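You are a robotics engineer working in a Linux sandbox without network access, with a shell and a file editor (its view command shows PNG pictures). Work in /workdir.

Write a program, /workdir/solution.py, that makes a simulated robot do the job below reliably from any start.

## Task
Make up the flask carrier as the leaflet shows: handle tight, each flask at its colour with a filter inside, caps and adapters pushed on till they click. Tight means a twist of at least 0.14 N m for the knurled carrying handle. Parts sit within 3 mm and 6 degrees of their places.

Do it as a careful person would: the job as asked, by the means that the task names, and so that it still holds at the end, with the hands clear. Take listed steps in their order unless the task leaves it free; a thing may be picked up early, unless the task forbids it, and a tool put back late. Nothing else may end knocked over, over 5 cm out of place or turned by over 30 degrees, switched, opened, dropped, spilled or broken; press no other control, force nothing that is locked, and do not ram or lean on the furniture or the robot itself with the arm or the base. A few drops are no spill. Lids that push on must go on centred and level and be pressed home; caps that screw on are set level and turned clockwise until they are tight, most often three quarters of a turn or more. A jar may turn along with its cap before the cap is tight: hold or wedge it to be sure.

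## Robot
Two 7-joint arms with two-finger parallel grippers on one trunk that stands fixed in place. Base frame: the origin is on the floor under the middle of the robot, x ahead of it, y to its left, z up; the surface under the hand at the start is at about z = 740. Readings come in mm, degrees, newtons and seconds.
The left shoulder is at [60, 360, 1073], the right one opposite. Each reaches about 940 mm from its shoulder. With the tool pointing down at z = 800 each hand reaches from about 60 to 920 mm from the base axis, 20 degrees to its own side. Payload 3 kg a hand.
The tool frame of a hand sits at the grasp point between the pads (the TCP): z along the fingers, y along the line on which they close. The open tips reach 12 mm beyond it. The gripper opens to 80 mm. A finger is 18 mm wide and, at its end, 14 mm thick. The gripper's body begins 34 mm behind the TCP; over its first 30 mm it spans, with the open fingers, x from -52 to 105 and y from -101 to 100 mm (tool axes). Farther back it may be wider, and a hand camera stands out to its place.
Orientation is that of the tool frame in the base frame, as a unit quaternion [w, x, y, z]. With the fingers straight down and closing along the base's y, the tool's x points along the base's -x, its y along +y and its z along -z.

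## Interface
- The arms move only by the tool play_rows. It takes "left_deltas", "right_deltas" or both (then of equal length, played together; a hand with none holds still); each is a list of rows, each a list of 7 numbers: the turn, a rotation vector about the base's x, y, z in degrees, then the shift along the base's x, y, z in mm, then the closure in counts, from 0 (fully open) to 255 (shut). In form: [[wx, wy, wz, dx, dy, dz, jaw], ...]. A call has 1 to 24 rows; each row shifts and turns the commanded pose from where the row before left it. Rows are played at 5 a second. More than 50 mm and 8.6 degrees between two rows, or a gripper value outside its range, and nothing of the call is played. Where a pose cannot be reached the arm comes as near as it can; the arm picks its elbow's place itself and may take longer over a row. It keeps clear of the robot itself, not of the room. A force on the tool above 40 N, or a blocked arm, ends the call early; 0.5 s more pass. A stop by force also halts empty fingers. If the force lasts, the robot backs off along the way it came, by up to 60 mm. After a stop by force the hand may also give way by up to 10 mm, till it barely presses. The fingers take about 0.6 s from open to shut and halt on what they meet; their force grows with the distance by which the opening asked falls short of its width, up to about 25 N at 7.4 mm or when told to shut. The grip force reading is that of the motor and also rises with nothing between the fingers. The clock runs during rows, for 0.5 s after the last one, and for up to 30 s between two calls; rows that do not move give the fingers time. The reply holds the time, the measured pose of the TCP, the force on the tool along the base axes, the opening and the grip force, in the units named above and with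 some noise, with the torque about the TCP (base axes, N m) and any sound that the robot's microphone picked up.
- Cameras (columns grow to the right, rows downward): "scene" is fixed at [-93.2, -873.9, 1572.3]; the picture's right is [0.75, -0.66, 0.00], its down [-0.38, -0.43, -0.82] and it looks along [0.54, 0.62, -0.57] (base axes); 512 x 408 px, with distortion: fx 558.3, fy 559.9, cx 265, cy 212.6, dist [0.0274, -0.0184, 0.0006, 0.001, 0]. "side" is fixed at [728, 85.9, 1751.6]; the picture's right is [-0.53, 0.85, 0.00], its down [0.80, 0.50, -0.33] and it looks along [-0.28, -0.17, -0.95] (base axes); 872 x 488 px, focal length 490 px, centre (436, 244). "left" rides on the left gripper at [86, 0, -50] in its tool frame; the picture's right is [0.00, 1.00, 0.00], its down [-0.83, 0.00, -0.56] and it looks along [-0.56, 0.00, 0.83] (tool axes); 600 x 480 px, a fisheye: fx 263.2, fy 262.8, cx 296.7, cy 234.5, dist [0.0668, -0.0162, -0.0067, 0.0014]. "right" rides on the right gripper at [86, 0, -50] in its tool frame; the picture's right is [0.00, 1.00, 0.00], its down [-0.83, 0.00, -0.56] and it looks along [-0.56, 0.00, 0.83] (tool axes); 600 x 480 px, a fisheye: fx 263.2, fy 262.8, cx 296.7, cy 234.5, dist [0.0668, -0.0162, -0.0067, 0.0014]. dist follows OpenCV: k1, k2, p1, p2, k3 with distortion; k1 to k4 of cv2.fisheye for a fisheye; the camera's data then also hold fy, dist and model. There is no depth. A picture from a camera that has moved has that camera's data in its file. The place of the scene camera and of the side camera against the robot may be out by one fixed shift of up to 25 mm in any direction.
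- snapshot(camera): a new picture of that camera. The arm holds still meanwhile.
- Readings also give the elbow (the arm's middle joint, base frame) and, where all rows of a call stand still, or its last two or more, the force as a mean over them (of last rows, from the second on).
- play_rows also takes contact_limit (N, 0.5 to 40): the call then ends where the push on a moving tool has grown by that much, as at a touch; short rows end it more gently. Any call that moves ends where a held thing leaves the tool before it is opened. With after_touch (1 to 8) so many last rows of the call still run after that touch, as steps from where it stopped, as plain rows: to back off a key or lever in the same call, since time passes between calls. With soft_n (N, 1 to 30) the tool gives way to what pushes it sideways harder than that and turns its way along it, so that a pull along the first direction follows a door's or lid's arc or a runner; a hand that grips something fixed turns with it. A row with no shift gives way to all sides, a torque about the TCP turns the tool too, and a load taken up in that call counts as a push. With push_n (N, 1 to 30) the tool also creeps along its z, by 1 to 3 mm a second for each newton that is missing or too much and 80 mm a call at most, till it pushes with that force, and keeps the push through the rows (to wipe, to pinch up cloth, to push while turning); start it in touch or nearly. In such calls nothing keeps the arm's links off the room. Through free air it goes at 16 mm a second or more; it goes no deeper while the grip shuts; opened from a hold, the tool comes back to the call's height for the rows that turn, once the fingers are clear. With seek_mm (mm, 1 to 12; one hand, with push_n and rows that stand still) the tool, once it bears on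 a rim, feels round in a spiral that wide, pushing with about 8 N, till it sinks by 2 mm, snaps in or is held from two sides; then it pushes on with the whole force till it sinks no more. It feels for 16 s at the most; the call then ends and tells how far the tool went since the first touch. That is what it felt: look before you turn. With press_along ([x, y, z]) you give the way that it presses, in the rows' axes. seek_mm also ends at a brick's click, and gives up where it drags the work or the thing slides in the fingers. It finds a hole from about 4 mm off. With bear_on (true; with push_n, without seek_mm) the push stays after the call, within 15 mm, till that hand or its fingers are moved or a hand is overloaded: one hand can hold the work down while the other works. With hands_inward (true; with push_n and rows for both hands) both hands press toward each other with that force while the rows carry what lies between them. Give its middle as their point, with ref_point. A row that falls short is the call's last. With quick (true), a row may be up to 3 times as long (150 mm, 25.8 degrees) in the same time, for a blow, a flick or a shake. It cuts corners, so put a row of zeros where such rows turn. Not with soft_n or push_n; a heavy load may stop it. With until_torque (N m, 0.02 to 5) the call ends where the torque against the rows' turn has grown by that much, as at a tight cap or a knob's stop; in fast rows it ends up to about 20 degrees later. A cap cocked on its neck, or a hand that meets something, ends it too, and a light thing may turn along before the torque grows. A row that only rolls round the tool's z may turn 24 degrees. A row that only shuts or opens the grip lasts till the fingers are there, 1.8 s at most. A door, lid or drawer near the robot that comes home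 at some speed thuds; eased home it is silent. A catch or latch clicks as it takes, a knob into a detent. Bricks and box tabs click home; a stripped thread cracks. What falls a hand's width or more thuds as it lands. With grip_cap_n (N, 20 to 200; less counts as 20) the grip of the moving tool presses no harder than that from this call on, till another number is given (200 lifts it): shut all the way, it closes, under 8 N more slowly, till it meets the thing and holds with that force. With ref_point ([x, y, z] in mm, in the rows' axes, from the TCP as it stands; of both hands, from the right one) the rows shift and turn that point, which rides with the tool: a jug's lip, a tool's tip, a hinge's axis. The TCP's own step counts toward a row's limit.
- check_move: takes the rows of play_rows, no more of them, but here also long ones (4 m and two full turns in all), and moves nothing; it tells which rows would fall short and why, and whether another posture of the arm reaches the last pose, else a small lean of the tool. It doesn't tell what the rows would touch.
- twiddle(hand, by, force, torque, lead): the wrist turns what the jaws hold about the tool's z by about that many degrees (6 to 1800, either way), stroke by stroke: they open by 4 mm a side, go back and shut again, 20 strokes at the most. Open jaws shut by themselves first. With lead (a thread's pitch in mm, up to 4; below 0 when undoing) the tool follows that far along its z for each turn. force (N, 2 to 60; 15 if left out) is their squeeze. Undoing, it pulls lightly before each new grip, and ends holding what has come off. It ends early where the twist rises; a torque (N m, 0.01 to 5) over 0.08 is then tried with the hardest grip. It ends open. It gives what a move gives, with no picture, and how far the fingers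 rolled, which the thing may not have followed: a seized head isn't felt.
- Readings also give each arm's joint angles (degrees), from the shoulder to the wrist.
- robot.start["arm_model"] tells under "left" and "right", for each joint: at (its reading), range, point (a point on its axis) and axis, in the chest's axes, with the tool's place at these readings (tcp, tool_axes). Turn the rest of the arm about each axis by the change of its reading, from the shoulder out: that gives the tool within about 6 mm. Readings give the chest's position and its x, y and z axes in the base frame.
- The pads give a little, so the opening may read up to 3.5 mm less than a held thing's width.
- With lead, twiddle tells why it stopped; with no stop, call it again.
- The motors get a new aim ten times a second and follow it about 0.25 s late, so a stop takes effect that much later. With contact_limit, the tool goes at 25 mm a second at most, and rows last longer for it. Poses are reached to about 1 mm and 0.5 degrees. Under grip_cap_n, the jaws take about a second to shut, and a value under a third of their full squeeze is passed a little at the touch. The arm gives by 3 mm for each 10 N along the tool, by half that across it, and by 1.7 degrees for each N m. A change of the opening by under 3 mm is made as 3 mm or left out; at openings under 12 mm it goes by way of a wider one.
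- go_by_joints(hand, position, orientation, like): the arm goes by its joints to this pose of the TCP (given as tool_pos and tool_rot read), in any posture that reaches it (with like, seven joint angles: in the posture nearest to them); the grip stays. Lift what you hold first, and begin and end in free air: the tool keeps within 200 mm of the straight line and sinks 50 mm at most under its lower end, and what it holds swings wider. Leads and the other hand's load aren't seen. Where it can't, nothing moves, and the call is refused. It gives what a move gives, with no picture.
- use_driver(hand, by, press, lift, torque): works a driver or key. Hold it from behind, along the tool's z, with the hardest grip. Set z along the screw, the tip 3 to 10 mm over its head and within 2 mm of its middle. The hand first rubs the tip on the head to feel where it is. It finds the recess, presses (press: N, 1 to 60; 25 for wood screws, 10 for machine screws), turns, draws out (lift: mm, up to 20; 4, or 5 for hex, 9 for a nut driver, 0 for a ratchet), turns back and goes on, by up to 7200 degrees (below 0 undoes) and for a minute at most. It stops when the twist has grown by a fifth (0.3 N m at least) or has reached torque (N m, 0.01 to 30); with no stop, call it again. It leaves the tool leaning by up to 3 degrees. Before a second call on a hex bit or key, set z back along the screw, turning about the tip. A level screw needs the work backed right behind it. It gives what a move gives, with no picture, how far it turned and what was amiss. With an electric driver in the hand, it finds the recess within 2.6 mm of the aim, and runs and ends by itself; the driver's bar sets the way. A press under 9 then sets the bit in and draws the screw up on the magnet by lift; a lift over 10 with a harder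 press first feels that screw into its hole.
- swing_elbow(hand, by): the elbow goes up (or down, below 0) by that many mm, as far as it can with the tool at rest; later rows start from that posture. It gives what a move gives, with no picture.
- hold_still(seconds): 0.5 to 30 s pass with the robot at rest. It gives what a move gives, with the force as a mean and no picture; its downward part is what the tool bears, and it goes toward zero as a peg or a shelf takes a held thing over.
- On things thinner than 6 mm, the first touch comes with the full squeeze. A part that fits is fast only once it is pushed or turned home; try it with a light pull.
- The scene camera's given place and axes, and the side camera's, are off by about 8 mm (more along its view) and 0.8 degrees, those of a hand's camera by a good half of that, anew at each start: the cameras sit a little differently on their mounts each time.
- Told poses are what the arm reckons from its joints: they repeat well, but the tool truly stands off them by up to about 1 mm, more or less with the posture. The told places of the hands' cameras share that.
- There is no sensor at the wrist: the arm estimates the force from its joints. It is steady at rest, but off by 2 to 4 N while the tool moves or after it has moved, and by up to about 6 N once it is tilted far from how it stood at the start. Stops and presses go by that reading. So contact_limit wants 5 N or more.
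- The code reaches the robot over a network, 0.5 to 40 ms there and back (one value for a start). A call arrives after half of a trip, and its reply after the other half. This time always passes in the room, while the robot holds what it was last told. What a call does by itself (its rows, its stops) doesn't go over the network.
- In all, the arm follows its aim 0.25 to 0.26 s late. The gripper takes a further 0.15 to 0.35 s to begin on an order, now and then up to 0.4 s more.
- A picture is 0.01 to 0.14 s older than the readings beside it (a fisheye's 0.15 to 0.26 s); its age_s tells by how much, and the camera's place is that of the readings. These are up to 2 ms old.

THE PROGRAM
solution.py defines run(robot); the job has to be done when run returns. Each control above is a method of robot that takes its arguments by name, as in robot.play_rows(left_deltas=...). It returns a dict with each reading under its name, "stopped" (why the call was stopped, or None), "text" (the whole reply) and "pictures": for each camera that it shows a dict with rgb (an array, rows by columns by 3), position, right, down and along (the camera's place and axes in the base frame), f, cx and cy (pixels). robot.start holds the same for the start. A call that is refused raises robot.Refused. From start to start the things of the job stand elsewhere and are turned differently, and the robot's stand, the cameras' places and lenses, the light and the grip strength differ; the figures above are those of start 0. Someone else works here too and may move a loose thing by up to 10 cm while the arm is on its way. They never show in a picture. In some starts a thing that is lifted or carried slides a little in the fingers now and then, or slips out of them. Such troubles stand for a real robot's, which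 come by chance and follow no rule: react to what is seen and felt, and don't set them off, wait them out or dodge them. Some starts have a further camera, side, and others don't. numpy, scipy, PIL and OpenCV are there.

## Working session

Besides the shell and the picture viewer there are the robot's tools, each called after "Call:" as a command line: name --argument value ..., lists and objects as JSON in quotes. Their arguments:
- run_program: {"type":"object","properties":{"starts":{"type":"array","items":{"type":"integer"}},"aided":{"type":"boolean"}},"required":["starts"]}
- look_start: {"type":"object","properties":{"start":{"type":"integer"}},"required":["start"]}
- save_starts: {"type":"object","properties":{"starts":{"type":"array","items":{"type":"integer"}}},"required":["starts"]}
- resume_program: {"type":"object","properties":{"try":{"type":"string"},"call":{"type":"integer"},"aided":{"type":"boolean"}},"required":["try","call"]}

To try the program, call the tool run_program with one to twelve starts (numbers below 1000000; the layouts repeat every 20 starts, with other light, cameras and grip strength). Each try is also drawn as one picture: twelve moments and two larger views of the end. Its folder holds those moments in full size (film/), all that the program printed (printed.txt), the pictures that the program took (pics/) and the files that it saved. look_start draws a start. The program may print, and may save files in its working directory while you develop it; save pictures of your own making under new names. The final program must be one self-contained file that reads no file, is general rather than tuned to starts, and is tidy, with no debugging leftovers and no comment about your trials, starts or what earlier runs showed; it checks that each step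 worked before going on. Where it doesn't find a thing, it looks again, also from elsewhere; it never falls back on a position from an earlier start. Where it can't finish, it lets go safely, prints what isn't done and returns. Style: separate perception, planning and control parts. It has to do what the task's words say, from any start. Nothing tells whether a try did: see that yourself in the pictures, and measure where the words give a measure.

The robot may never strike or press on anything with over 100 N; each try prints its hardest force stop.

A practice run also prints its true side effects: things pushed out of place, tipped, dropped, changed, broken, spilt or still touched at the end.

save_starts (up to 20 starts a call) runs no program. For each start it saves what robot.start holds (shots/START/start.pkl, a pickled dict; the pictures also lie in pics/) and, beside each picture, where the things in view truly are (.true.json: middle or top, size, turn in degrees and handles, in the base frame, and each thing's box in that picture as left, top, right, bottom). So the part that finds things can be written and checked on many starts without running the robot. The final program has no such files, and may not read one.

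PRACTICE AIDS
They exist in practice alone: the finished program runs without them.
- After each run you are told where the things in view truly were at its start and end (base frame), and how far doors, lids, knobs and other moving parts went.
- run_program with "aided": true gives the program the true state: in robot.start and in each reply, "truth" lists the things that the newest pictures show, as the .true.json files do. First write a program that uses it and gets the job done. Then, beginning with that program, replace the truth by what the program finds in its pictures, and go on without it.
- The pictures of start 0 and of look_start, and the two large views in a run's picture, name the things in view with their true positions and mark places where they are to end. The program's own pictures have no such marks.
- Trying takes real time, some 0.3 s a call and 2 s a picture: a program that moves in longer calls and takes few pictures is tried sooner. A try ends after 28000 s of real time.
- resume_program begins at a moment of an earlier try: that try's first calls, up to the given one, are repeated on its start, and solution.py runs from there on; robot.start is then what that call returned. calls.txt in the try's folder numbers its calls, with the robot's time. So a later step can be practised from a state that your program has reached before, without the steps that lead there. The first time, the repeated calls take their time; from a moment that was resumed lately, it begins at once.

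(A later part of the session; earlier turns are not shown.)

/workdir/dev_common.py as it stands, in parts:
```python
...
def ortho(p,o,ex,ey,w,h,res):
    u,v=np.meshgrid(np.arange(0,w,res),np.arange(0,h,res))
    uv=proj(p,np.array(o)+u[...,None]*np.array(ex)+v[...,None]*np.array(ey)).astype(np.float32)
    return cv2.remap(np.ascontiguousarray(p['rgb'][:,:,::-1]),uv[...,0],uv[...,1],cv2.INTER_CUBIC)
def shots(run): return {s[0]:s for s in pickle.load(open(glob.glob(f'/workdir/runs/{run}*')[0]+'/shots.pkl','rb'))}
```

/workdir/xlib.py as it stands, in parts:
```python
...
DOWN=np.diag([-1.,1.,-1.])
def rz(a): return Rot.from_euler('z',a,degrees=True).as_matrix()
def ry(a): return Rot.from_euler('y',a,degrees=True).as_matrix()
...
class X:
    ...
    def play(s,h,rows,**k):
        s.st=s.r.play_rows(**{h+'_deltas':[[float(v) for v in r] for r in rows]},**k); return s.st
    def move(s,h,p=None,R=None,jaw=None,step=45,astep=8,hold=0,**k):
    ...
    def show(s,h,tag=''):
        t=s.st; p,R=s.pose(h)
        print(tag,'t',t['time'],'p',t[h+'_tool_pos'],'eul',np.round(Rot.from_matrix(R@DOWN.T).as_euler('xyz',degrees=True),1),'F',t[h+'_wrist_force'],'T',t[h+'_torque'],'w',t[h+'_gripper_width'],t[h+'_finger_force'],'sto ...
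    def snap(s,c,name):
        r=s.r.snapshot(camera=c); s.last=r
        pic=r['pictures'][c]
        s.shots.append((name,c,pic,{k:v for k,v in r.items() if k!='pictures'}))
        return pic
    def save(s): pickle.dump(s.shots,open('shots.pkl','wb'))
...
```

Call:
run_program --starts '[0]'

```text
start 0: the program ran to its end; ended at 66 s after 43 calls; force stops 0; side effects: none; picture: runs/004_start0/film.png
truly, at the start (base frame, mm): flask carrier middle [567.0, 0.0, 758.0], turned 150.0 degrees; red-taped flask middle [657.0, 290.0, 799.0], turned -93.0 degrees; white filter insert middle [445.0, -219.0, 753.0], turned -90.0 degrees; blue-taped flask middle [591.0, 294.0, 799.0], turned -93.0 degrees; white filter insert middle [445.0, -291.0, 753.0], turned -90.0 degrees; yellow-taped flask middle [652.0, 206.0, 799.0], turned -93.0 degrees; white filter insert middle [505.0, -219.0, 753.0], turned -90.0 degrees; green-taped flask middle [586.0, 210.0, 799.0], turned -93.0 degrees; white filter insert middle [491.0, -339.0, 751.0], turned 56.0 degrees; knurled carrying handle middle [662.0, -255.0, 824.0], turned -90.0 degrees; brown rubber cap middle [453.0, 302.0, 769.0], turned -93.0 degrees; angled steel adapter middle [580.0, -213.0, 790.0], turned -90.0 degrees; brown rubber cap middle [448.0, 219.0, 769.0], turned -93.0 degrees; angled steel adapter middle [581.0, -344.0, 751.0], turned -93.0 degrees; brown rubber cap middle [521.0, 298.0, 769.0], turned -93.0 degrees; angled steel adapter middle [642.0, -213.0, 790.0], turned -90.0 degrees
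truly, at the end (base frame, mm): flask carrier middle [567.0, 0.0, 758.0], turned 150.0 degrees; red-taped flask middle [657.0, 290.0, 799.0], turned -93.0 degrees; white filter insert middle [445.0, -219.0, 753.0], turned -90.0 degrees; blue-taped flask middle [591.0, 294.0, 799.0], turned -93.0 degrees; white filter insert middle [445.0, -291.0, 753.0], turned -90.0 degrees; yellow-taped flask middle [652.0, 206.0, 799.0], turned -93.0 degrees; white filter insert middle [505.0, -219.0, 753.0], turned -90.0 degrees; green-taped flask middle [586.0, 210.0, 799.0], turned -93.0 degrees; white filter insert middle [491.0, -339.0, 751.0], turned 56.0 degrees; knurled carrying handle middle [662.0, -255.0, 824.0], turned -90.0 degrees; brown rubber cap middle [453.0, 302.0, 769.0], turned -93.0 degrees; angled steel adapter middle [580.0, -213.0, 790.0], turned -90.0 degrees; brown rubber cap middle [448.0, 219.0, 769.0], turned -93.0 degrees; angled steel adapter middle [581.0, -344.0, 751.0], turned -93.0 degrees; brown rubber cap middle [521.0, 298.0, 769.0], turned -93.0 degrees; angled steel adapter middle [642.0, -213.0, 790.0], turned -90.0 degrees
g_side t 6.8 p [530.9, 41.4, 1110.8] eul [  0.2 -53.9  89.8] F [0.6, -4.0, -2.4] T [0.35, 0.07, 0.06] w 80.0 0.1 stop None []
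 t 10.1 p [560.2, 199.8, 1050.2] eul [ 0.  -0.3 90. ] F [0.7, -1.5, -0.9] T [0.01, 0.2, 0.08] w 80.0 0.0 stop None []
 t 16.4 p [560.1, 199.6, 1050.3] eul [ -0.4   0.1 -89.8] F [2.0, -1.0, 0.6] T [-0.04, 0.25, 0.11] w 80.0 0.0 stop None []
filters t 29.9 p [463.1, -252.9, 793.8] eul [ 0.3 -9.   4.1] F [1.4, 0.3, 0.6] T [-0.02, 0.23, -0.12] w 80.0 0.0 stop None []
filter_tilt t 31.5 p [523.5, -344.0, 778.6] eul [ -0.1 -11.7  -8.3] F [2.0, -0.4, -0.5] T [0.06, 0.26, -0.1] w 80.0 0.0 stop None []
lying t 35.5 p [590.6, -370.4, 857.5] eul [ 0.2 -4.7 89.7] F [-0.2, -2.4, -1.0] T [0.19, -0.01, -0.04] w 80.0 0.0 stop None []
adapters_side t 39.0 p [614.4, -325.3, 860.1] eul [ -0.5 -47.4  87.6] F [2.5, -4.2, -0.9] T [0.41, 0.19, 0.18] w 80.0 0.1 stop None []
caps t 49.5 p [418.5, 260.2, 828.8] eul [ -0.1 -35.    0.3] F [1.1, -1.5, -1.2] T [-0.06, 0.25, 0.28] w 79.7 0.1 stop None []
flasks t 56.3 p [624.6, 352.4, 869.2] eul [ -0.1 -41.8 -89.7] F [-1.5, 0.5, 0.8] T [-0.12, -0.02, 0.15] w 79.7 0.0 stop None []
```

```bash
cd /workdir; cat >> dev_common.py <<'E'
def label(im,t):
    im=np.ascontiguousarray(im); cv2.putText(im,str(t),(4,16),0,.55,(0,255,255),1,cv2.LINE_AA); return im
def grid(ims,n):
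    h=max(i.shape[0] for i in ims); w=max(i.shape[1] for i in ims)
    ims=[cv2.copyMakeBorder(i,0,h-i.shape[0],0,w-i.shape[1],cv2.BORDER_CONSTANT) for i in ims]
    while len(ims)%n: ims.append(np.zeros_like(ims[0]))
    return np.vstack([np.hstack(ims[i:i+n]) for i in range(0,len(ims),n)])
def plot(im,o,ex,ey,res,step=10):
    im=im.copy()
    for k in np.arange(0,im.shape[1]*res,step):
        cv2.line(im,(int(k/res),0),(int(k/res),6),(0,255,255),1); cv2.putText(im,str(int(o[0]+ex*k)),(int(k/res)-8,18),0,.33,(0,255,255),1)
    for k in np.arange(0,im.shape[0]*res,step):
        cv2.line(im,(0,int(k/res)),(6,int(k/res)),(0,255,255),1); cv2.putText(im,str(int(o[1]+ey*k)),(8,int(k/res)+3),0,.33,(0,255,255),1)
    return im
E
python3 -c "
from dev_common import *
S=shots('004')
cv2.imwrite('v/a.png',grid([label(S[k][2]['rgb'][::-1,::-1,::-1],k) for k in ('g_side','g_cam','g_back','g_back_shut','g_45','left_shut')],3))
cv2.imwrite('v/b.png',grid([label(S[k][2]['rgb'][::-1,::-1,::-1],k) for k in list(S)[6:]],3))
"
```

```text
(no output)
```

View /workdir/v/a.png

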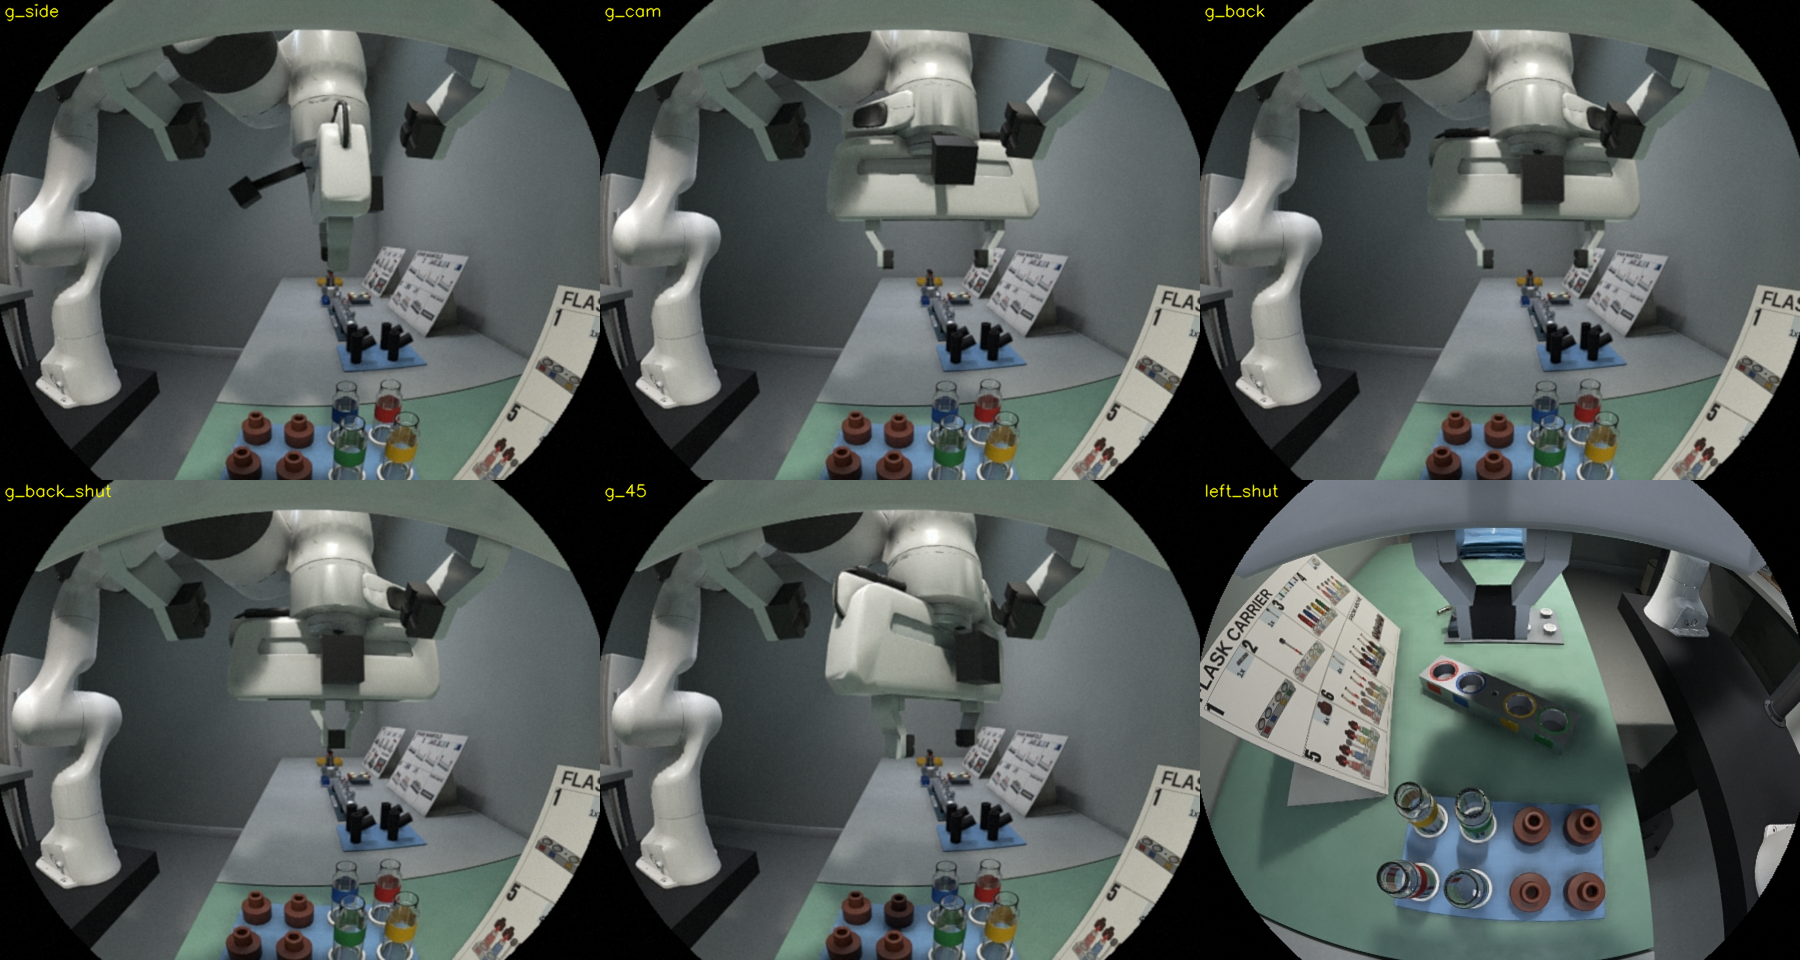

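View /workdir/v/b.png

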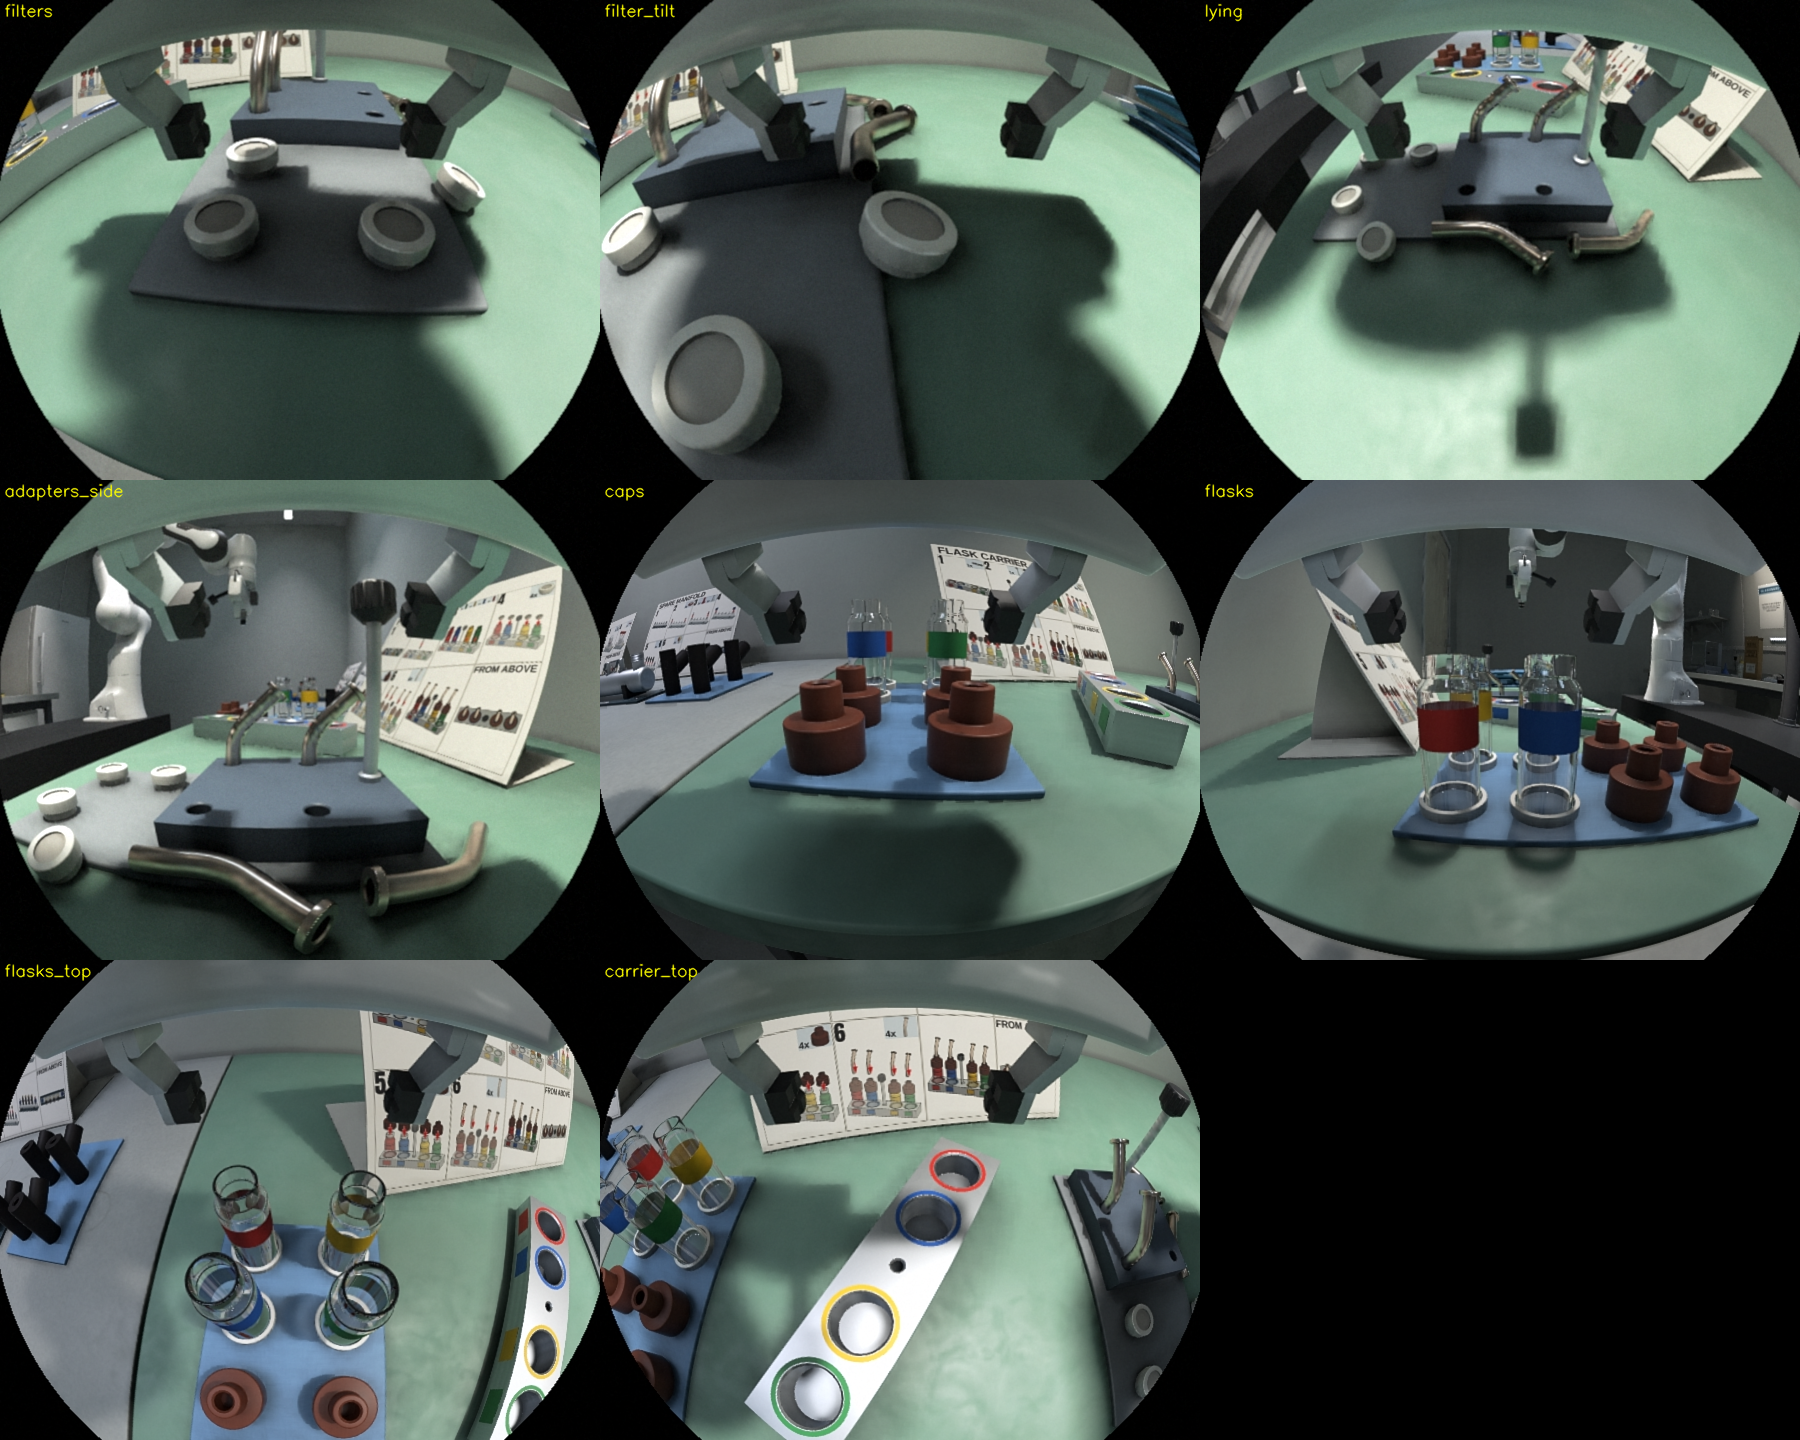

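```bash
cd /workdir; python3 -c "
from dev_common import *
S=shots('004')
g=lambda im:(255*(im/255.)**.6).astype(np.uint8)
a=plot(ortho(S['g_side'][2],[560-130,230,1050+150],[1,0,0],[0,0,-1],210,175,.33),(130,-150),-1,1,.33)
b=plot(ortho(S['g_back'][2],[560-110,200,1050+150],[1,0,0],[0,0,-1],220,175,.33),(110,-150),-1,1,.33)
c=plot(ortho(S['g_back_shut'][2],[560-50,200,1050+70],[1,0,0],[0,0,-1],100,90,.17),(50,-70),-1,1,.17)
d=plot(g(ortho(S['adapters_side'][2],[560,-213,850],[1,0,0],[0,0,-1],110,100,.18)),(560,850),1,-1,.18)
e=plot(g(ortho(S['adapters_side'][2],[630,-255,905],[1,0,0],[0,0,-1],70,150,.27)),(630,905),1,-1,.27)
f=plot(g(ortho(S['flasks'][2],[690,292,860],[-1,0,0],[0,0,-1],130,125,.22)),(690,860),-1,-1,.22)
cv2.imwrite('v/a.png',grid([a,b,c,d,e,f],3))
a=plot(g(ortho(S['caps'][2],[448,255,805],[0,-1,0],[0,0,-1],75,70,.14)),(255,805),-1,-1,.14)
b=plot(g(ortho(S['lying'][2],[520,-300,748],[1,0,0],[0,-1,0],200,90,.25)),(520,-300),1,-1,.25)
y=np.radians(150); ex=np.array([np.cos(y),np.sin(y),0]); ey=np.array([-np.sin(y),np.cos(y),0])
c=plot(g(ortho(S['carrier_top'][2],np.array([567,0,776])-150*ex+40*ey,ex,-ey,300,80,.2)),(-150,40),1,-1,.2)
cv2.imwrite('v/b.png',grid([np.hstack([a[:360],b]),c],1))
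"
```

```text
(no output)
```

View /workdir/v/a.png

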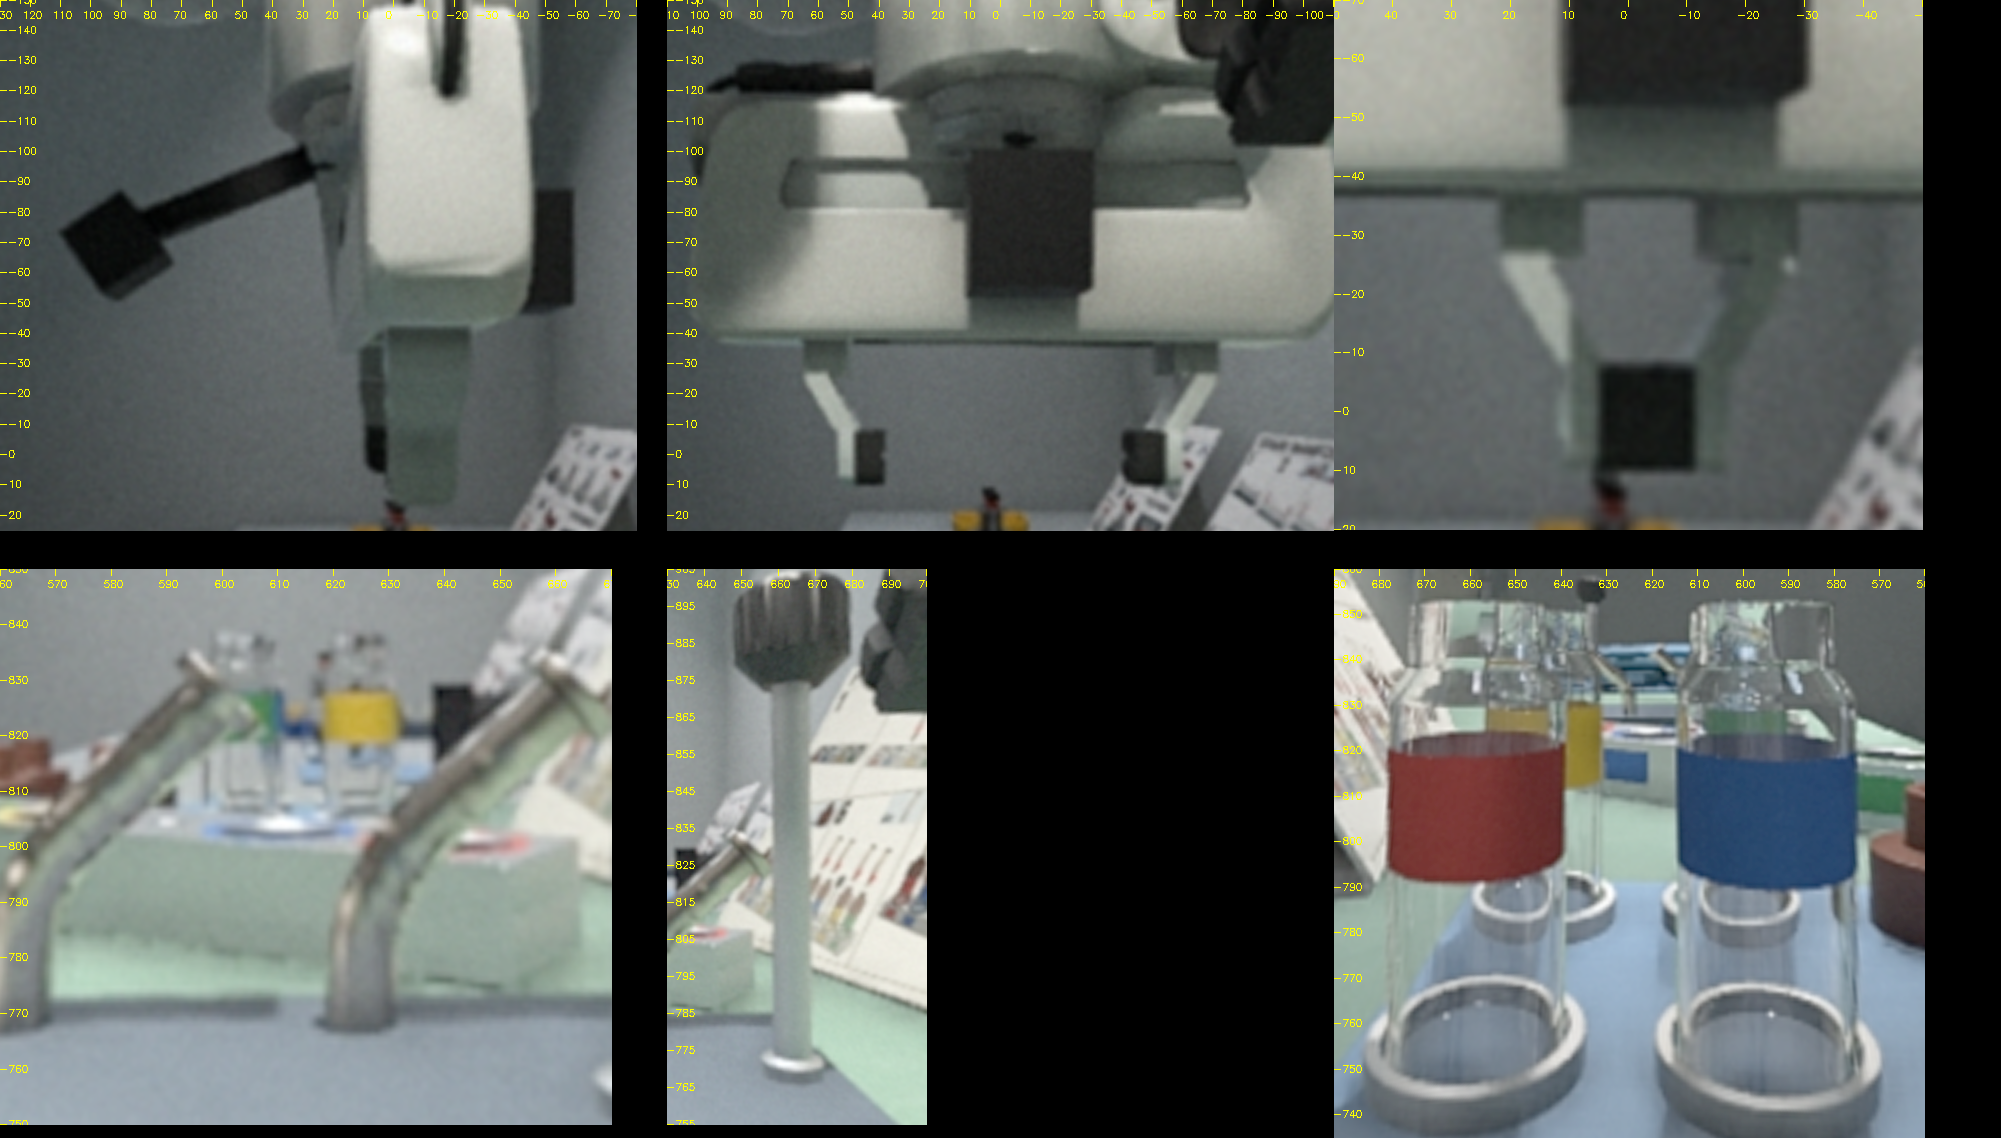

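View /workdir/v/b.png

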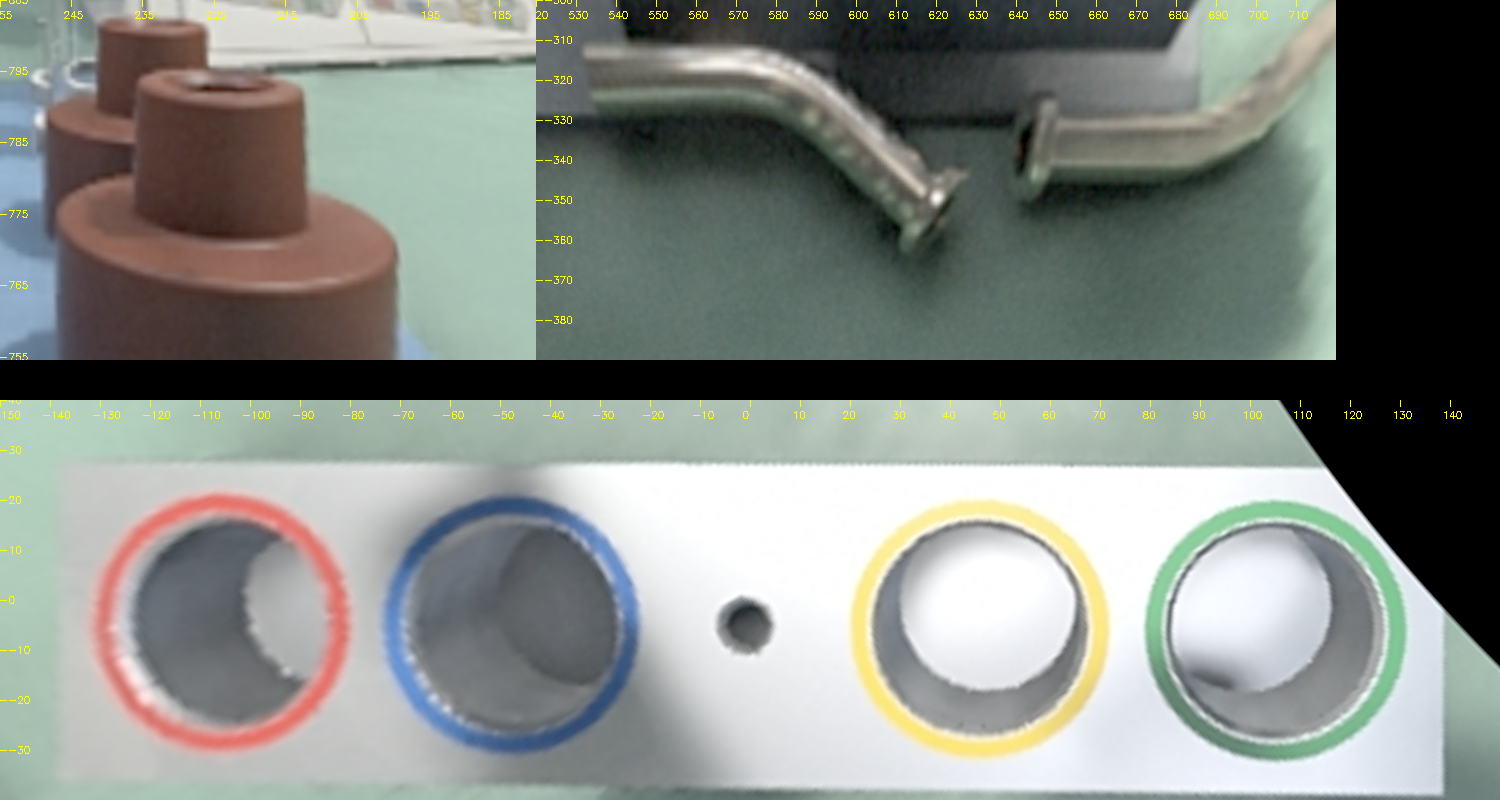

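```bash
cd /workdir; which gcc cc g++ clang; cat >> xlib.py <<'E'
    def things(s,name):
        return [t for t in s.st['truth'] if name in t['name']]
    def extra(s):
        std=('time','left_','right_','chest','truth')
        print('   >>',[l[:400] for l in s.st['text'].split('\n') if not l.startswith(std)],{k:v for k,v in s.st.items() if not k.startswith(std) and k not in('text','pictures','stopped','arm_model')})
    def tr(s,name,cam='side'):
        r=s.r.snapshot(camera=cam)
        print('   TRUTH',[(t['name'][:8],t['centre'],t['yaw'],t['tilt']) for t in r['truth'] if any(n in t['name'] for n in name.split(','))])
    def grip(s,h,w,**k):
        s.jaw[h]=int(round(255*(1-w/80))); s.play(h,[[0]*6+[s.jaw[h]]]*2,**k)
E
cat > explore1.py <<'E'
def run(robot):
    x=X(robot); h='right'
    H=np.array(x.things('handle')[0]['centre']); C=np.array(x.things('carrier')[0]['centre'])
    x.move('left',[450,400,1080])
    x.move(h,[H[0],H[1],960],DOWN,jaw=80); x.show(h)
    x.move(h,[H[0],H[1],884],DOWN,step=20,hold=1); x.show(h); x.snap(h,'pre')
    x.grip(h,0); x.show(h,'grip'); x.extra()
    x.move(h,[H[0],H[1],930],DOWN,step=15,hold=2); x.show(h); x.snap(h,'lift')
    x.move(h,[H[0],H[1],1000],DOWN)
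    x.move(h,[C[0],C[1],1000],DOWN)
    x.move(h,[C[0],C[1],918],DOWN,hold=2); x.show(h); x.snap(h,'hover'); x.tr('handle,carrier')
    for i in range(12):
        x.play(h,[[0,0,0,0,0,-1.5,255],[0]*6+[255],[0]*6+[255]]); x.show(h,f'd{i}')
        if x.st[h+'_wrist_force'][2]>9: break
    x.play(h,[[0]*6+[255]]*3); x.show(h,'still'); x.extra()
    x.snap(h,'in');x.tr('handle,carrier')
    for i in range(5):
        x.st=robot.twiddle(hand=h,by=720,force=20,torque=0.2,lead=1.25); x.show(h,'tw'); x.extra(); x.tr('handle,carrier')
        if i==0: print(x.st['text'][:1500])
    x.save()
E
cat xlib.py explore1.py > solution.py
```

```text
which: no gcc in (/usr/local/sbin:/usr/local/bin:/usr/sbin:/usr/bin:/sbin:/bin)
which: no cc in (/usr/local/sbin:/usr/local/bin:/usr/sbin:/usr/bin:/sbin:/bin)
which: no g++ in (/usr/local/sbin:/usr/local/bin:/usr/sbin:/usr/bin:/sbin:/bin)
which: no clang in (/usr/local/sbin:/usr/local/bin:/usr/sbin:/usr/bin:/sbin:/bin)
```

Call:
run_program --starts '[4]' --aided true

```text
start 4: the program ran to its end; ended at 170 s after 37 calls; force stops 0; side effects: none; picture: runs/005_start4/film.png
truly, at the start (base frame, mm): flask carrier middle [546.0, 7.0, 758.0], turned 7.0 degrees; red-taped flask middle [663.0, 328.0, 799.0], turned -91.0 degrees; white filter insert middle [440.0, -165.0, 753.0], turned -93.0 degrees; blue-taped flask middle [597.0, 329.0, 799.0], turned -91.0 degrees; white filter insert middle [436.0, -236.0, 753.0], turned -93.0 degrees; yellow-taped flask middle [662.0, 244.0, 799.0], turned -91.0 degrees; white filter insert middle [493.0, -124.0, 752.0], turned 31.0 degrees; green-taped flask middle [596.0, 245.0, 799.0], turned -91.0 degrees; white filter insert middle [491.0, -288.0,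 751.0], turned 26.0 degrees; knurled carrying handle middle [655.0, -213.0, 824.0], turned -93.0 degrees; brown rubber cap middle [459.0, 331.0, 769.0], turned -91.0 degrees; angled steel adapter middle [576.0, -167.0, 790.0], turned -93.0 degrees; brown rubber cap middle [458.0, 247.0, 769.0], turned -91.0 degrees; angled steel adapter middle [571.0, -250.0, 790.0], turned -93.0 degrees; brown rubber cap middle [527.0, 330.0, 769.0], turned -91.0 degrees; angled steel adapter middle [638.0, -170.0, 790.0], turned -93.0 degrees
truly, at the end (base frame, mm): flask carrier middle [546.0, 7.0, 758.0], turned 7.0 degrees; red-taped flask middle [663.0, 328.0, 799.0], turned -91.0 degrees; white filter insert middle [440.0, -165.0, 753.0], turned -93.0 degrees; blue-taped flask middle [597.0, 329.0, 799.0], turned -91.0 degrees; white filter insert middle [436.0, -236.0, 753.0], turned -93.0 degrees; yellow-taped flask middle [662.0, 244.0, 799.0], turned -91.0 degrees; white filter insert middle [493.0, -124.0, 752.0], turned 31.0 degrees; green-taped flask middle [596.0, 245.0, 799.0], turned -91.0 degrees; white filter insert middle [491.0, -288.0, 751.0], turned 26.0 degrees; knurled carrying handle middle [546.0, 7.0, 834.0], turned -99.0 degrees; brown rubber cap middle [459.0, 331.0, 769.0], turned -91.0 degrees; angled steel adapter middle [576.0, -167.0, 790.0], turned -93.0 degrees; brown rubber cap middle [458.0, 247.0, 769.0], turned -91.0 degrees; angled steel adapter middle [571.0, -250.0, 790.0], turned -93.0 degrees; brown rubber cap middle [527.0, 330.0, 769.0], turned -91.0 degrees; angled steel adapter middle [638.0, -170.0, 790.0], turned -93.0 degrees
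'strokes: 6'] {'fingers rolled': 720.0, 'strokes': 6}
   TRUTH [('flask ca', [546.0, 7.0, 758.0], 7.0, 0), ('knurled ', [546.0, 7.0, 837.0], -94.0, 0)]
time: 80.4
left_tool_pos: [450.8, 398.9, 1080.3]
left_tool_rot: [-0.001, 0.0, 1.0, 0.0]
left_wrist_force: [0.4, 0.0, -1.7]
left_mean force: [0.32, 0.32, -1.54]
left_torque: [0.08, 0.04, 0.14]
left_gripper_width: 80.0
left_finger_force: 0.1
left_joint angles: [6.1, -28.2, -10.8, 145.1, -5.7, 62.9, -0.8]
left_elbow: [-16.0, 384.3, 1390.1]
right_tool_pos: [546.3, 7.5, 895.9]
right_tool_rot: [-0.003, 0.008, 1.0, -0.002]
right_wrist_force: [0.4, 0.9, -0.8]
right_mean force: [0.22, 0.97, -0.87]
right_torque: [-0.03, 0.04, 0.02]
right_gripper_width: 45.8
right_finger_force: 0.0
right_joint angles: [49.7, 24.2, -13.2, 113.6, 7.9, 43.5, 32.7]
right_elbow: [204.9, -218.1, 1327.9]
chest position: [-0.0, 0.0, 1072.9]
chest axes: [[1.0, 0.0, 0.0], [0.0, 1.0, 0.0], [0.0, 0.0, 1.0]]
fingers rolled: 720.0
strokes: 6
tw t 133.1 p [546.4, 7.6, 893.0] eul [ 0.8  0.5 -1.1] F [1.2, 0.7, -1.8] T [-0.06, 0.08, -0.06] w 45.8 0.0 stop None []
   >> ['fingers rolled: 720.0', 'strokes: 6'] {'fingers rolled': 720.0, 'strokes': 6}
   TRUTH [('flask ca', [546.0, 7.0, 758.0], 7.0, 0), ('knurled ', [546.0, 7.0, 834.0], -94.0, 0)]
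tw t 145.5 p [546.3, 7.5, 893.0] eul [ 0.6  0.6 -4.2] F [-0.7, -0.3, -1.5] T [0.09, 0.06, -0.12] w 45.5 0.1 stop the twist at the wrist rose to the torque asked for []
   >> ['fingers rolled: 1.0', 'strokes: 2', 'stopped: the twist at the wrist rose to the torque asked for'] {'fingers rolled': 1.0, 'strokes': 2}
   TRUTH [('flask ca', [546.0, 7.0, 758.0], 7.0, 0), ('knurled ', [546.0, 7.0, 834.0], -98.0, 0)]
tw t 157.9 p [546.8, 7.4, 893.1] eul [ 0.4  0.6 -5.8] F [0.3, 0.7, -0.6] T [-0.03, 0.11, 0.03] w 45.5 0.0 stop the twist at the wrist rose to the torque asked for []
   >> ['fingers rolled: 1.0', 'strokes: 2', 'stopped: the twist at the wrist rose to the torque asked for'] {'fingers rolled': 1.0, 'strokes': 2}
   TRUTH [('flask ca', [546.0, 7.0, 758.0], 7.0, 0), ('knurled ', [546.0, 7.0, 834.0], -103.0, 0)]
tw t 170.2 p [547.4, 7.4, 893.1] eul [ 0.1  0.6 -7. ] F [1.1, 0.2, -1.3] T [-0.06, 0.12, 0.1] w 45.8 0.1 stop the twist at the wrist rose to the torque asked for []
   >> ['fingers rolled: 1.0', 'strokes: 2', 'stopped: the twist at the wrist rose to the torque asked for'] {'fingers rolled': 1.0, 'strokes': 2}
   TRUTH [('flask ca', [546.0, 7.0, 758.0], 7.0, 0), ('knurled ', [546.0, 7.0, 834.0], -99.0, 0)]
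```

```bash
cd /workdir; head -32 runs/005_start4/printed.txt | cut -c1-220
```

```text
 t 3.9 p [654.4, -212.8, 960.8] eul [-0.1  0.1  0.1] F [1.3, -0.5, -0.7] T [0.02, 0.23, 0.01] w 55.0 0.0 stop None []
 t 5.4 p [655.1, -212.7, 883.4] eul [0.  0.  0.1] F [0.0, -0.6, -1.5] T [0.07, -0.04, -0.18] w 55.0 0.1 stop None []
grip t 6.8 p [655.0, -212.7, 883.5] eul [ 0.   0.  -0.3] F [0.2, -0.4, -1.6] T [-0.02, -0.01, -0.14] w 29.5 23.3 stop None []
   >> ["right joints allow a turn about the tool's z of: [140.0, -260.0]"] {"right joints allow a turn about the tool's z of": [140.0, -260.0]}
 t 8.5 p [655.1, -213.7, 929.9] eul [0.  0.  0.2] F [0.3, -0.1, -4.4] T [0.06, 0.07, -0.03] w 29.5 22.5 stop None []
 t 12.5 p [545.9, 6.5, 917.7] eul [ 0.3  0.3 -0.5] F [0.7, 1.7, -0.9] T [-0.16, 0.1, 0.01] w 29.5 22.6 stop None []
   TRUTH [('flask ca', [546.0, 7.0, 758.0], 7.0, 0), ('knurled ', [546.0, 6.0, 858.0], -93.0, 0)]
d0 t 13.7 p [546.0, 6.3, 916.3] eul [ 0.2  0.3 -0.5] F [0.3, 1.2, -0.1] T [-0.21, 0.07, -0.07] w 29.5 22.9 stop None []
d1 t 14.8 p [546.1, 6.2, 914.8] eul [ 0.2  0.3 -0.5] F [0.7, 1.7, 0.1] T [-0.29, 0.09, -0.05] w 29.5 22.8 stop None []
d2 t 15.9 p [546.1, 6.4, 913.3] eul [ 0.2  0.3 -0.5] F [0.8, 1.9, 0.2] T [-0.28, 0.19, -0.06] w 29.5 23.5 stop None []
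d3 t 17.1 p [546.4, 6.3, 911.5] eul [ 0.2  0.3 -0.5] F [1.1, 1.8, 0.3] T [-0.25, 0.19, -0.1] w 29.5 23.0 stop None []
d4 t 18.2 p [546.4, 6.4, 910.6] eul [ 0.2  0.3 -0.5] F [1.2, 1.6, 0.0] T [-0.22, 0.11, -0.03] w 29.5 22.9 stop None []
d5 t 19.3 p [546.4, 6.3, 908.5] eul [ 0.2  0.3 -0.5] F [1.2, 1.3, -0.1] T [-0.22, 0.14, -0.03] w 29.5 22.7 stop None []
d6 t 20.5 p [546.4, 6.2, 907.2] eul [ 0.2  0.3 -0.5] F [0.9, 1.0, 0.1] T [-0.15, 0.07, 0.05] w 29.5 22.7 stop None []
d7 t 21.6 p [546.6, 6.2, 905.9] eul [ 0.2  0.3 -0.5] F [1.0, 1.0, 0.1] T [-0.03, 0.15, 0.05] w 29.5 23.2 stop None []
d8 t 22.7 p [546.3, 6.2, 903.9] eul [ 0.2  0.3 -0.5] F [1.2, 1.0, -0.3] T [0.01, 0.06, 0.06] w 29.5 22.9 stop None []
d9 t 23.8 p [546.4, 6.1, 902.7] eul [ 0.2  0.3 -0.5] F [1.2, 0.8, 0.2] T [0.05, 0.05, 0.09] w 29.5 22.5 stop None []
d10 t 25.0 p [546.5, 6.3, 901.4] eul [ 0.2  0.3 -0.5] F [1.2, 1.0, 0.3] T [-0.09, 0.02, 0.01] w 29.5 23.0 stop None []
d11 t 26.1 p [546.7, 6.2, 900.2] eul [ 0.3  0.3 -0.5] F [1.2, 1.3, 0.0] T [-0.03, 0.16, -0.01] w 29.5 23.0 stop None []
still t 27.2 p [546.7, 6.2, 900.2] eul [ 0.3  0.3 -0.5] F [1.4, 1.3, -0.1] T [-0.02, 0.17, -0.01] w 29.5 23.0 stop None []
   >> ["right joints allow a turn about the tool's z of: [120.0, -280.0]"] {"right joints allow a turn about the tool's z of": [120.0, -280.0]}
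   TRUTH [('flask ca', [546.0, 7.0, 758.0], 7.0, 0), ('knurled ', [546.0, 6.0, 841.0], -93.0, 0)]
tw t 80.4 p [546.3, 7.5, 895.9] eul [-0.2  0.3 -0.9] F [0.4, 0.9, -0.8] T [-0.03, 0.04, 0.02] w 45.8 0.0 stop None []
   >> ['fingers rolled: 720.0', 'strokes: 6'] {'fingers rolled': 720.0, 'strokes': 6}
   TRUTH [('flask ca', [546.0, 7.0, 758.0], 7.0, 0), ('knurled ', [546.0, 7.0, 837.0], -94.0, 0)]
time: 80.4
left_tool_pos: [450.8, 398.9, 1080.3]
left_tool_rot: [-0.001, 0.0, 1.0, 0.0]
left_wrist_force: [0.4, 0.0, -1.7]
left_mean force: [0.32, 0.32, -1.54]
left_torque: [0.08, 0.04, 0.14]
left_gripper_width: 80.0
```

```bash
cd /workdir; tail -12 runs/005_start4/calls.txt; cat >> xlib.py <<'E'
    def probe(s,h,n,step,fmax,tag=''):
        out=[]
        for i in range(n):
            s.play(h,[[0,0,0,0,0,-step,s.jaw[h]],[0]*6+[s.jaw[h]],[0]*6+[s.jaw[h]]])
            f=s.st[h+'_mean force']; ex=[l for l in s.st['text'].split('\n') if l.startswith(('sound','stopped','heard'))]
            out.append(f"{s.st[h+'_tool_pos'][2]}:{f[2]:.1f}({f[0]:.0f},{f[1]:.0f})"+(str(ex) if ex else ''))
            if ex: s.extra()
            if f[2]>fmax: break
        print(tag,' '.join(out))
E
cat > explore1.py <<'E'
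def run(robot):
    x=X(robot); h='right'
    x.jaw['right']=110
    x.move(h,[546,7,1000]); x.move(h,[500,-300,1000],DOWN)
    C=np.array([546,7.]); ex=rz(7)[:2,0]
    W={c:C+ex*d for c,d in zip(('red','blue','yellow','green'),(-108,-48,48,108))}
    h='left'
    for col,P,tilt in (('blue',(597,329),25),('yellow',(662,244),-12),('red',(663,328),0),('green',(596,245),0)):
        R=rz(7)@ry(-tilt)@DOWN
        x.move(h,[*P,1010],R,jaw=80); x.move(h,[*P,900],R); x.move(h,[*P,848],R,step=20,hold=1); x.grip(h,0); x.show(h,col)
        x.move(h,[*P,1030],R,step=30); x.move(h,[*W[col],1030],R); x.move(h,[*W[col],890],R,step=25,hold=2); x.snap(h,col+'_hover'); x.show(h); x.tr(col)
        x.move(h,[*W[col],856],R,contact_limit=6); x.show(h)
        x.probe(h,10,1.5,6)
        if col=='blue':
            x.play(h,[[0]*6+[255]]*3); x.show(h,'zero rows'); x.play(h,[[0]*6+[255]]*3); x.show(h,'zero rows')
        x.grip(h,50); x.move(h,[*W[col],1000],R,step=25); x.tr(col)
    x.move(h,[450,350,1030],DOWN)
    h='right'
    for col,P in (('blue',(440,-165)),('yellow',(436,-236))):
        R=rz(7)@DOWN
        x.move(h,[*P,950],R,jaw=90); x.move(h,[*P,800],R); x.move(h,[*P,764],R,step=15,hold=1); x.grip(h,0); x.show(h,col)
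        x.move(h,[*P,960],R,step=30); x.move(h,[*W[col],960],R); x.move(h,[*W[col],880],R,step=25,hold=2); x.snap(h,col+'_fhover'); x.show(h); x.tr('filter')
        x.probe(h,20,1.5,6)
        x.grip(h,45); x.move(h,[*W[col],960],R,step=25); x.tr('filter'); x.snap(h,col+'_fdone')
    x.move(h,[500,-300,1000],DOWN)
    x.save()
E
cat xlib.py explore1.py > solution.py
```

```text
26 27.2 s snapshot
27 27.3 s snapshot
28 80.4 s twiddle
29 80.4 s snapshot
30 133.1 s twiddle
31 133.1 s snapshot
32 145.5 s twiddle
33 145.5 s snapshot
34 157.9 s twiddle
35 157.9 s snapshot
36 170.2 s twiddle
37 170.2 s snapshot
```

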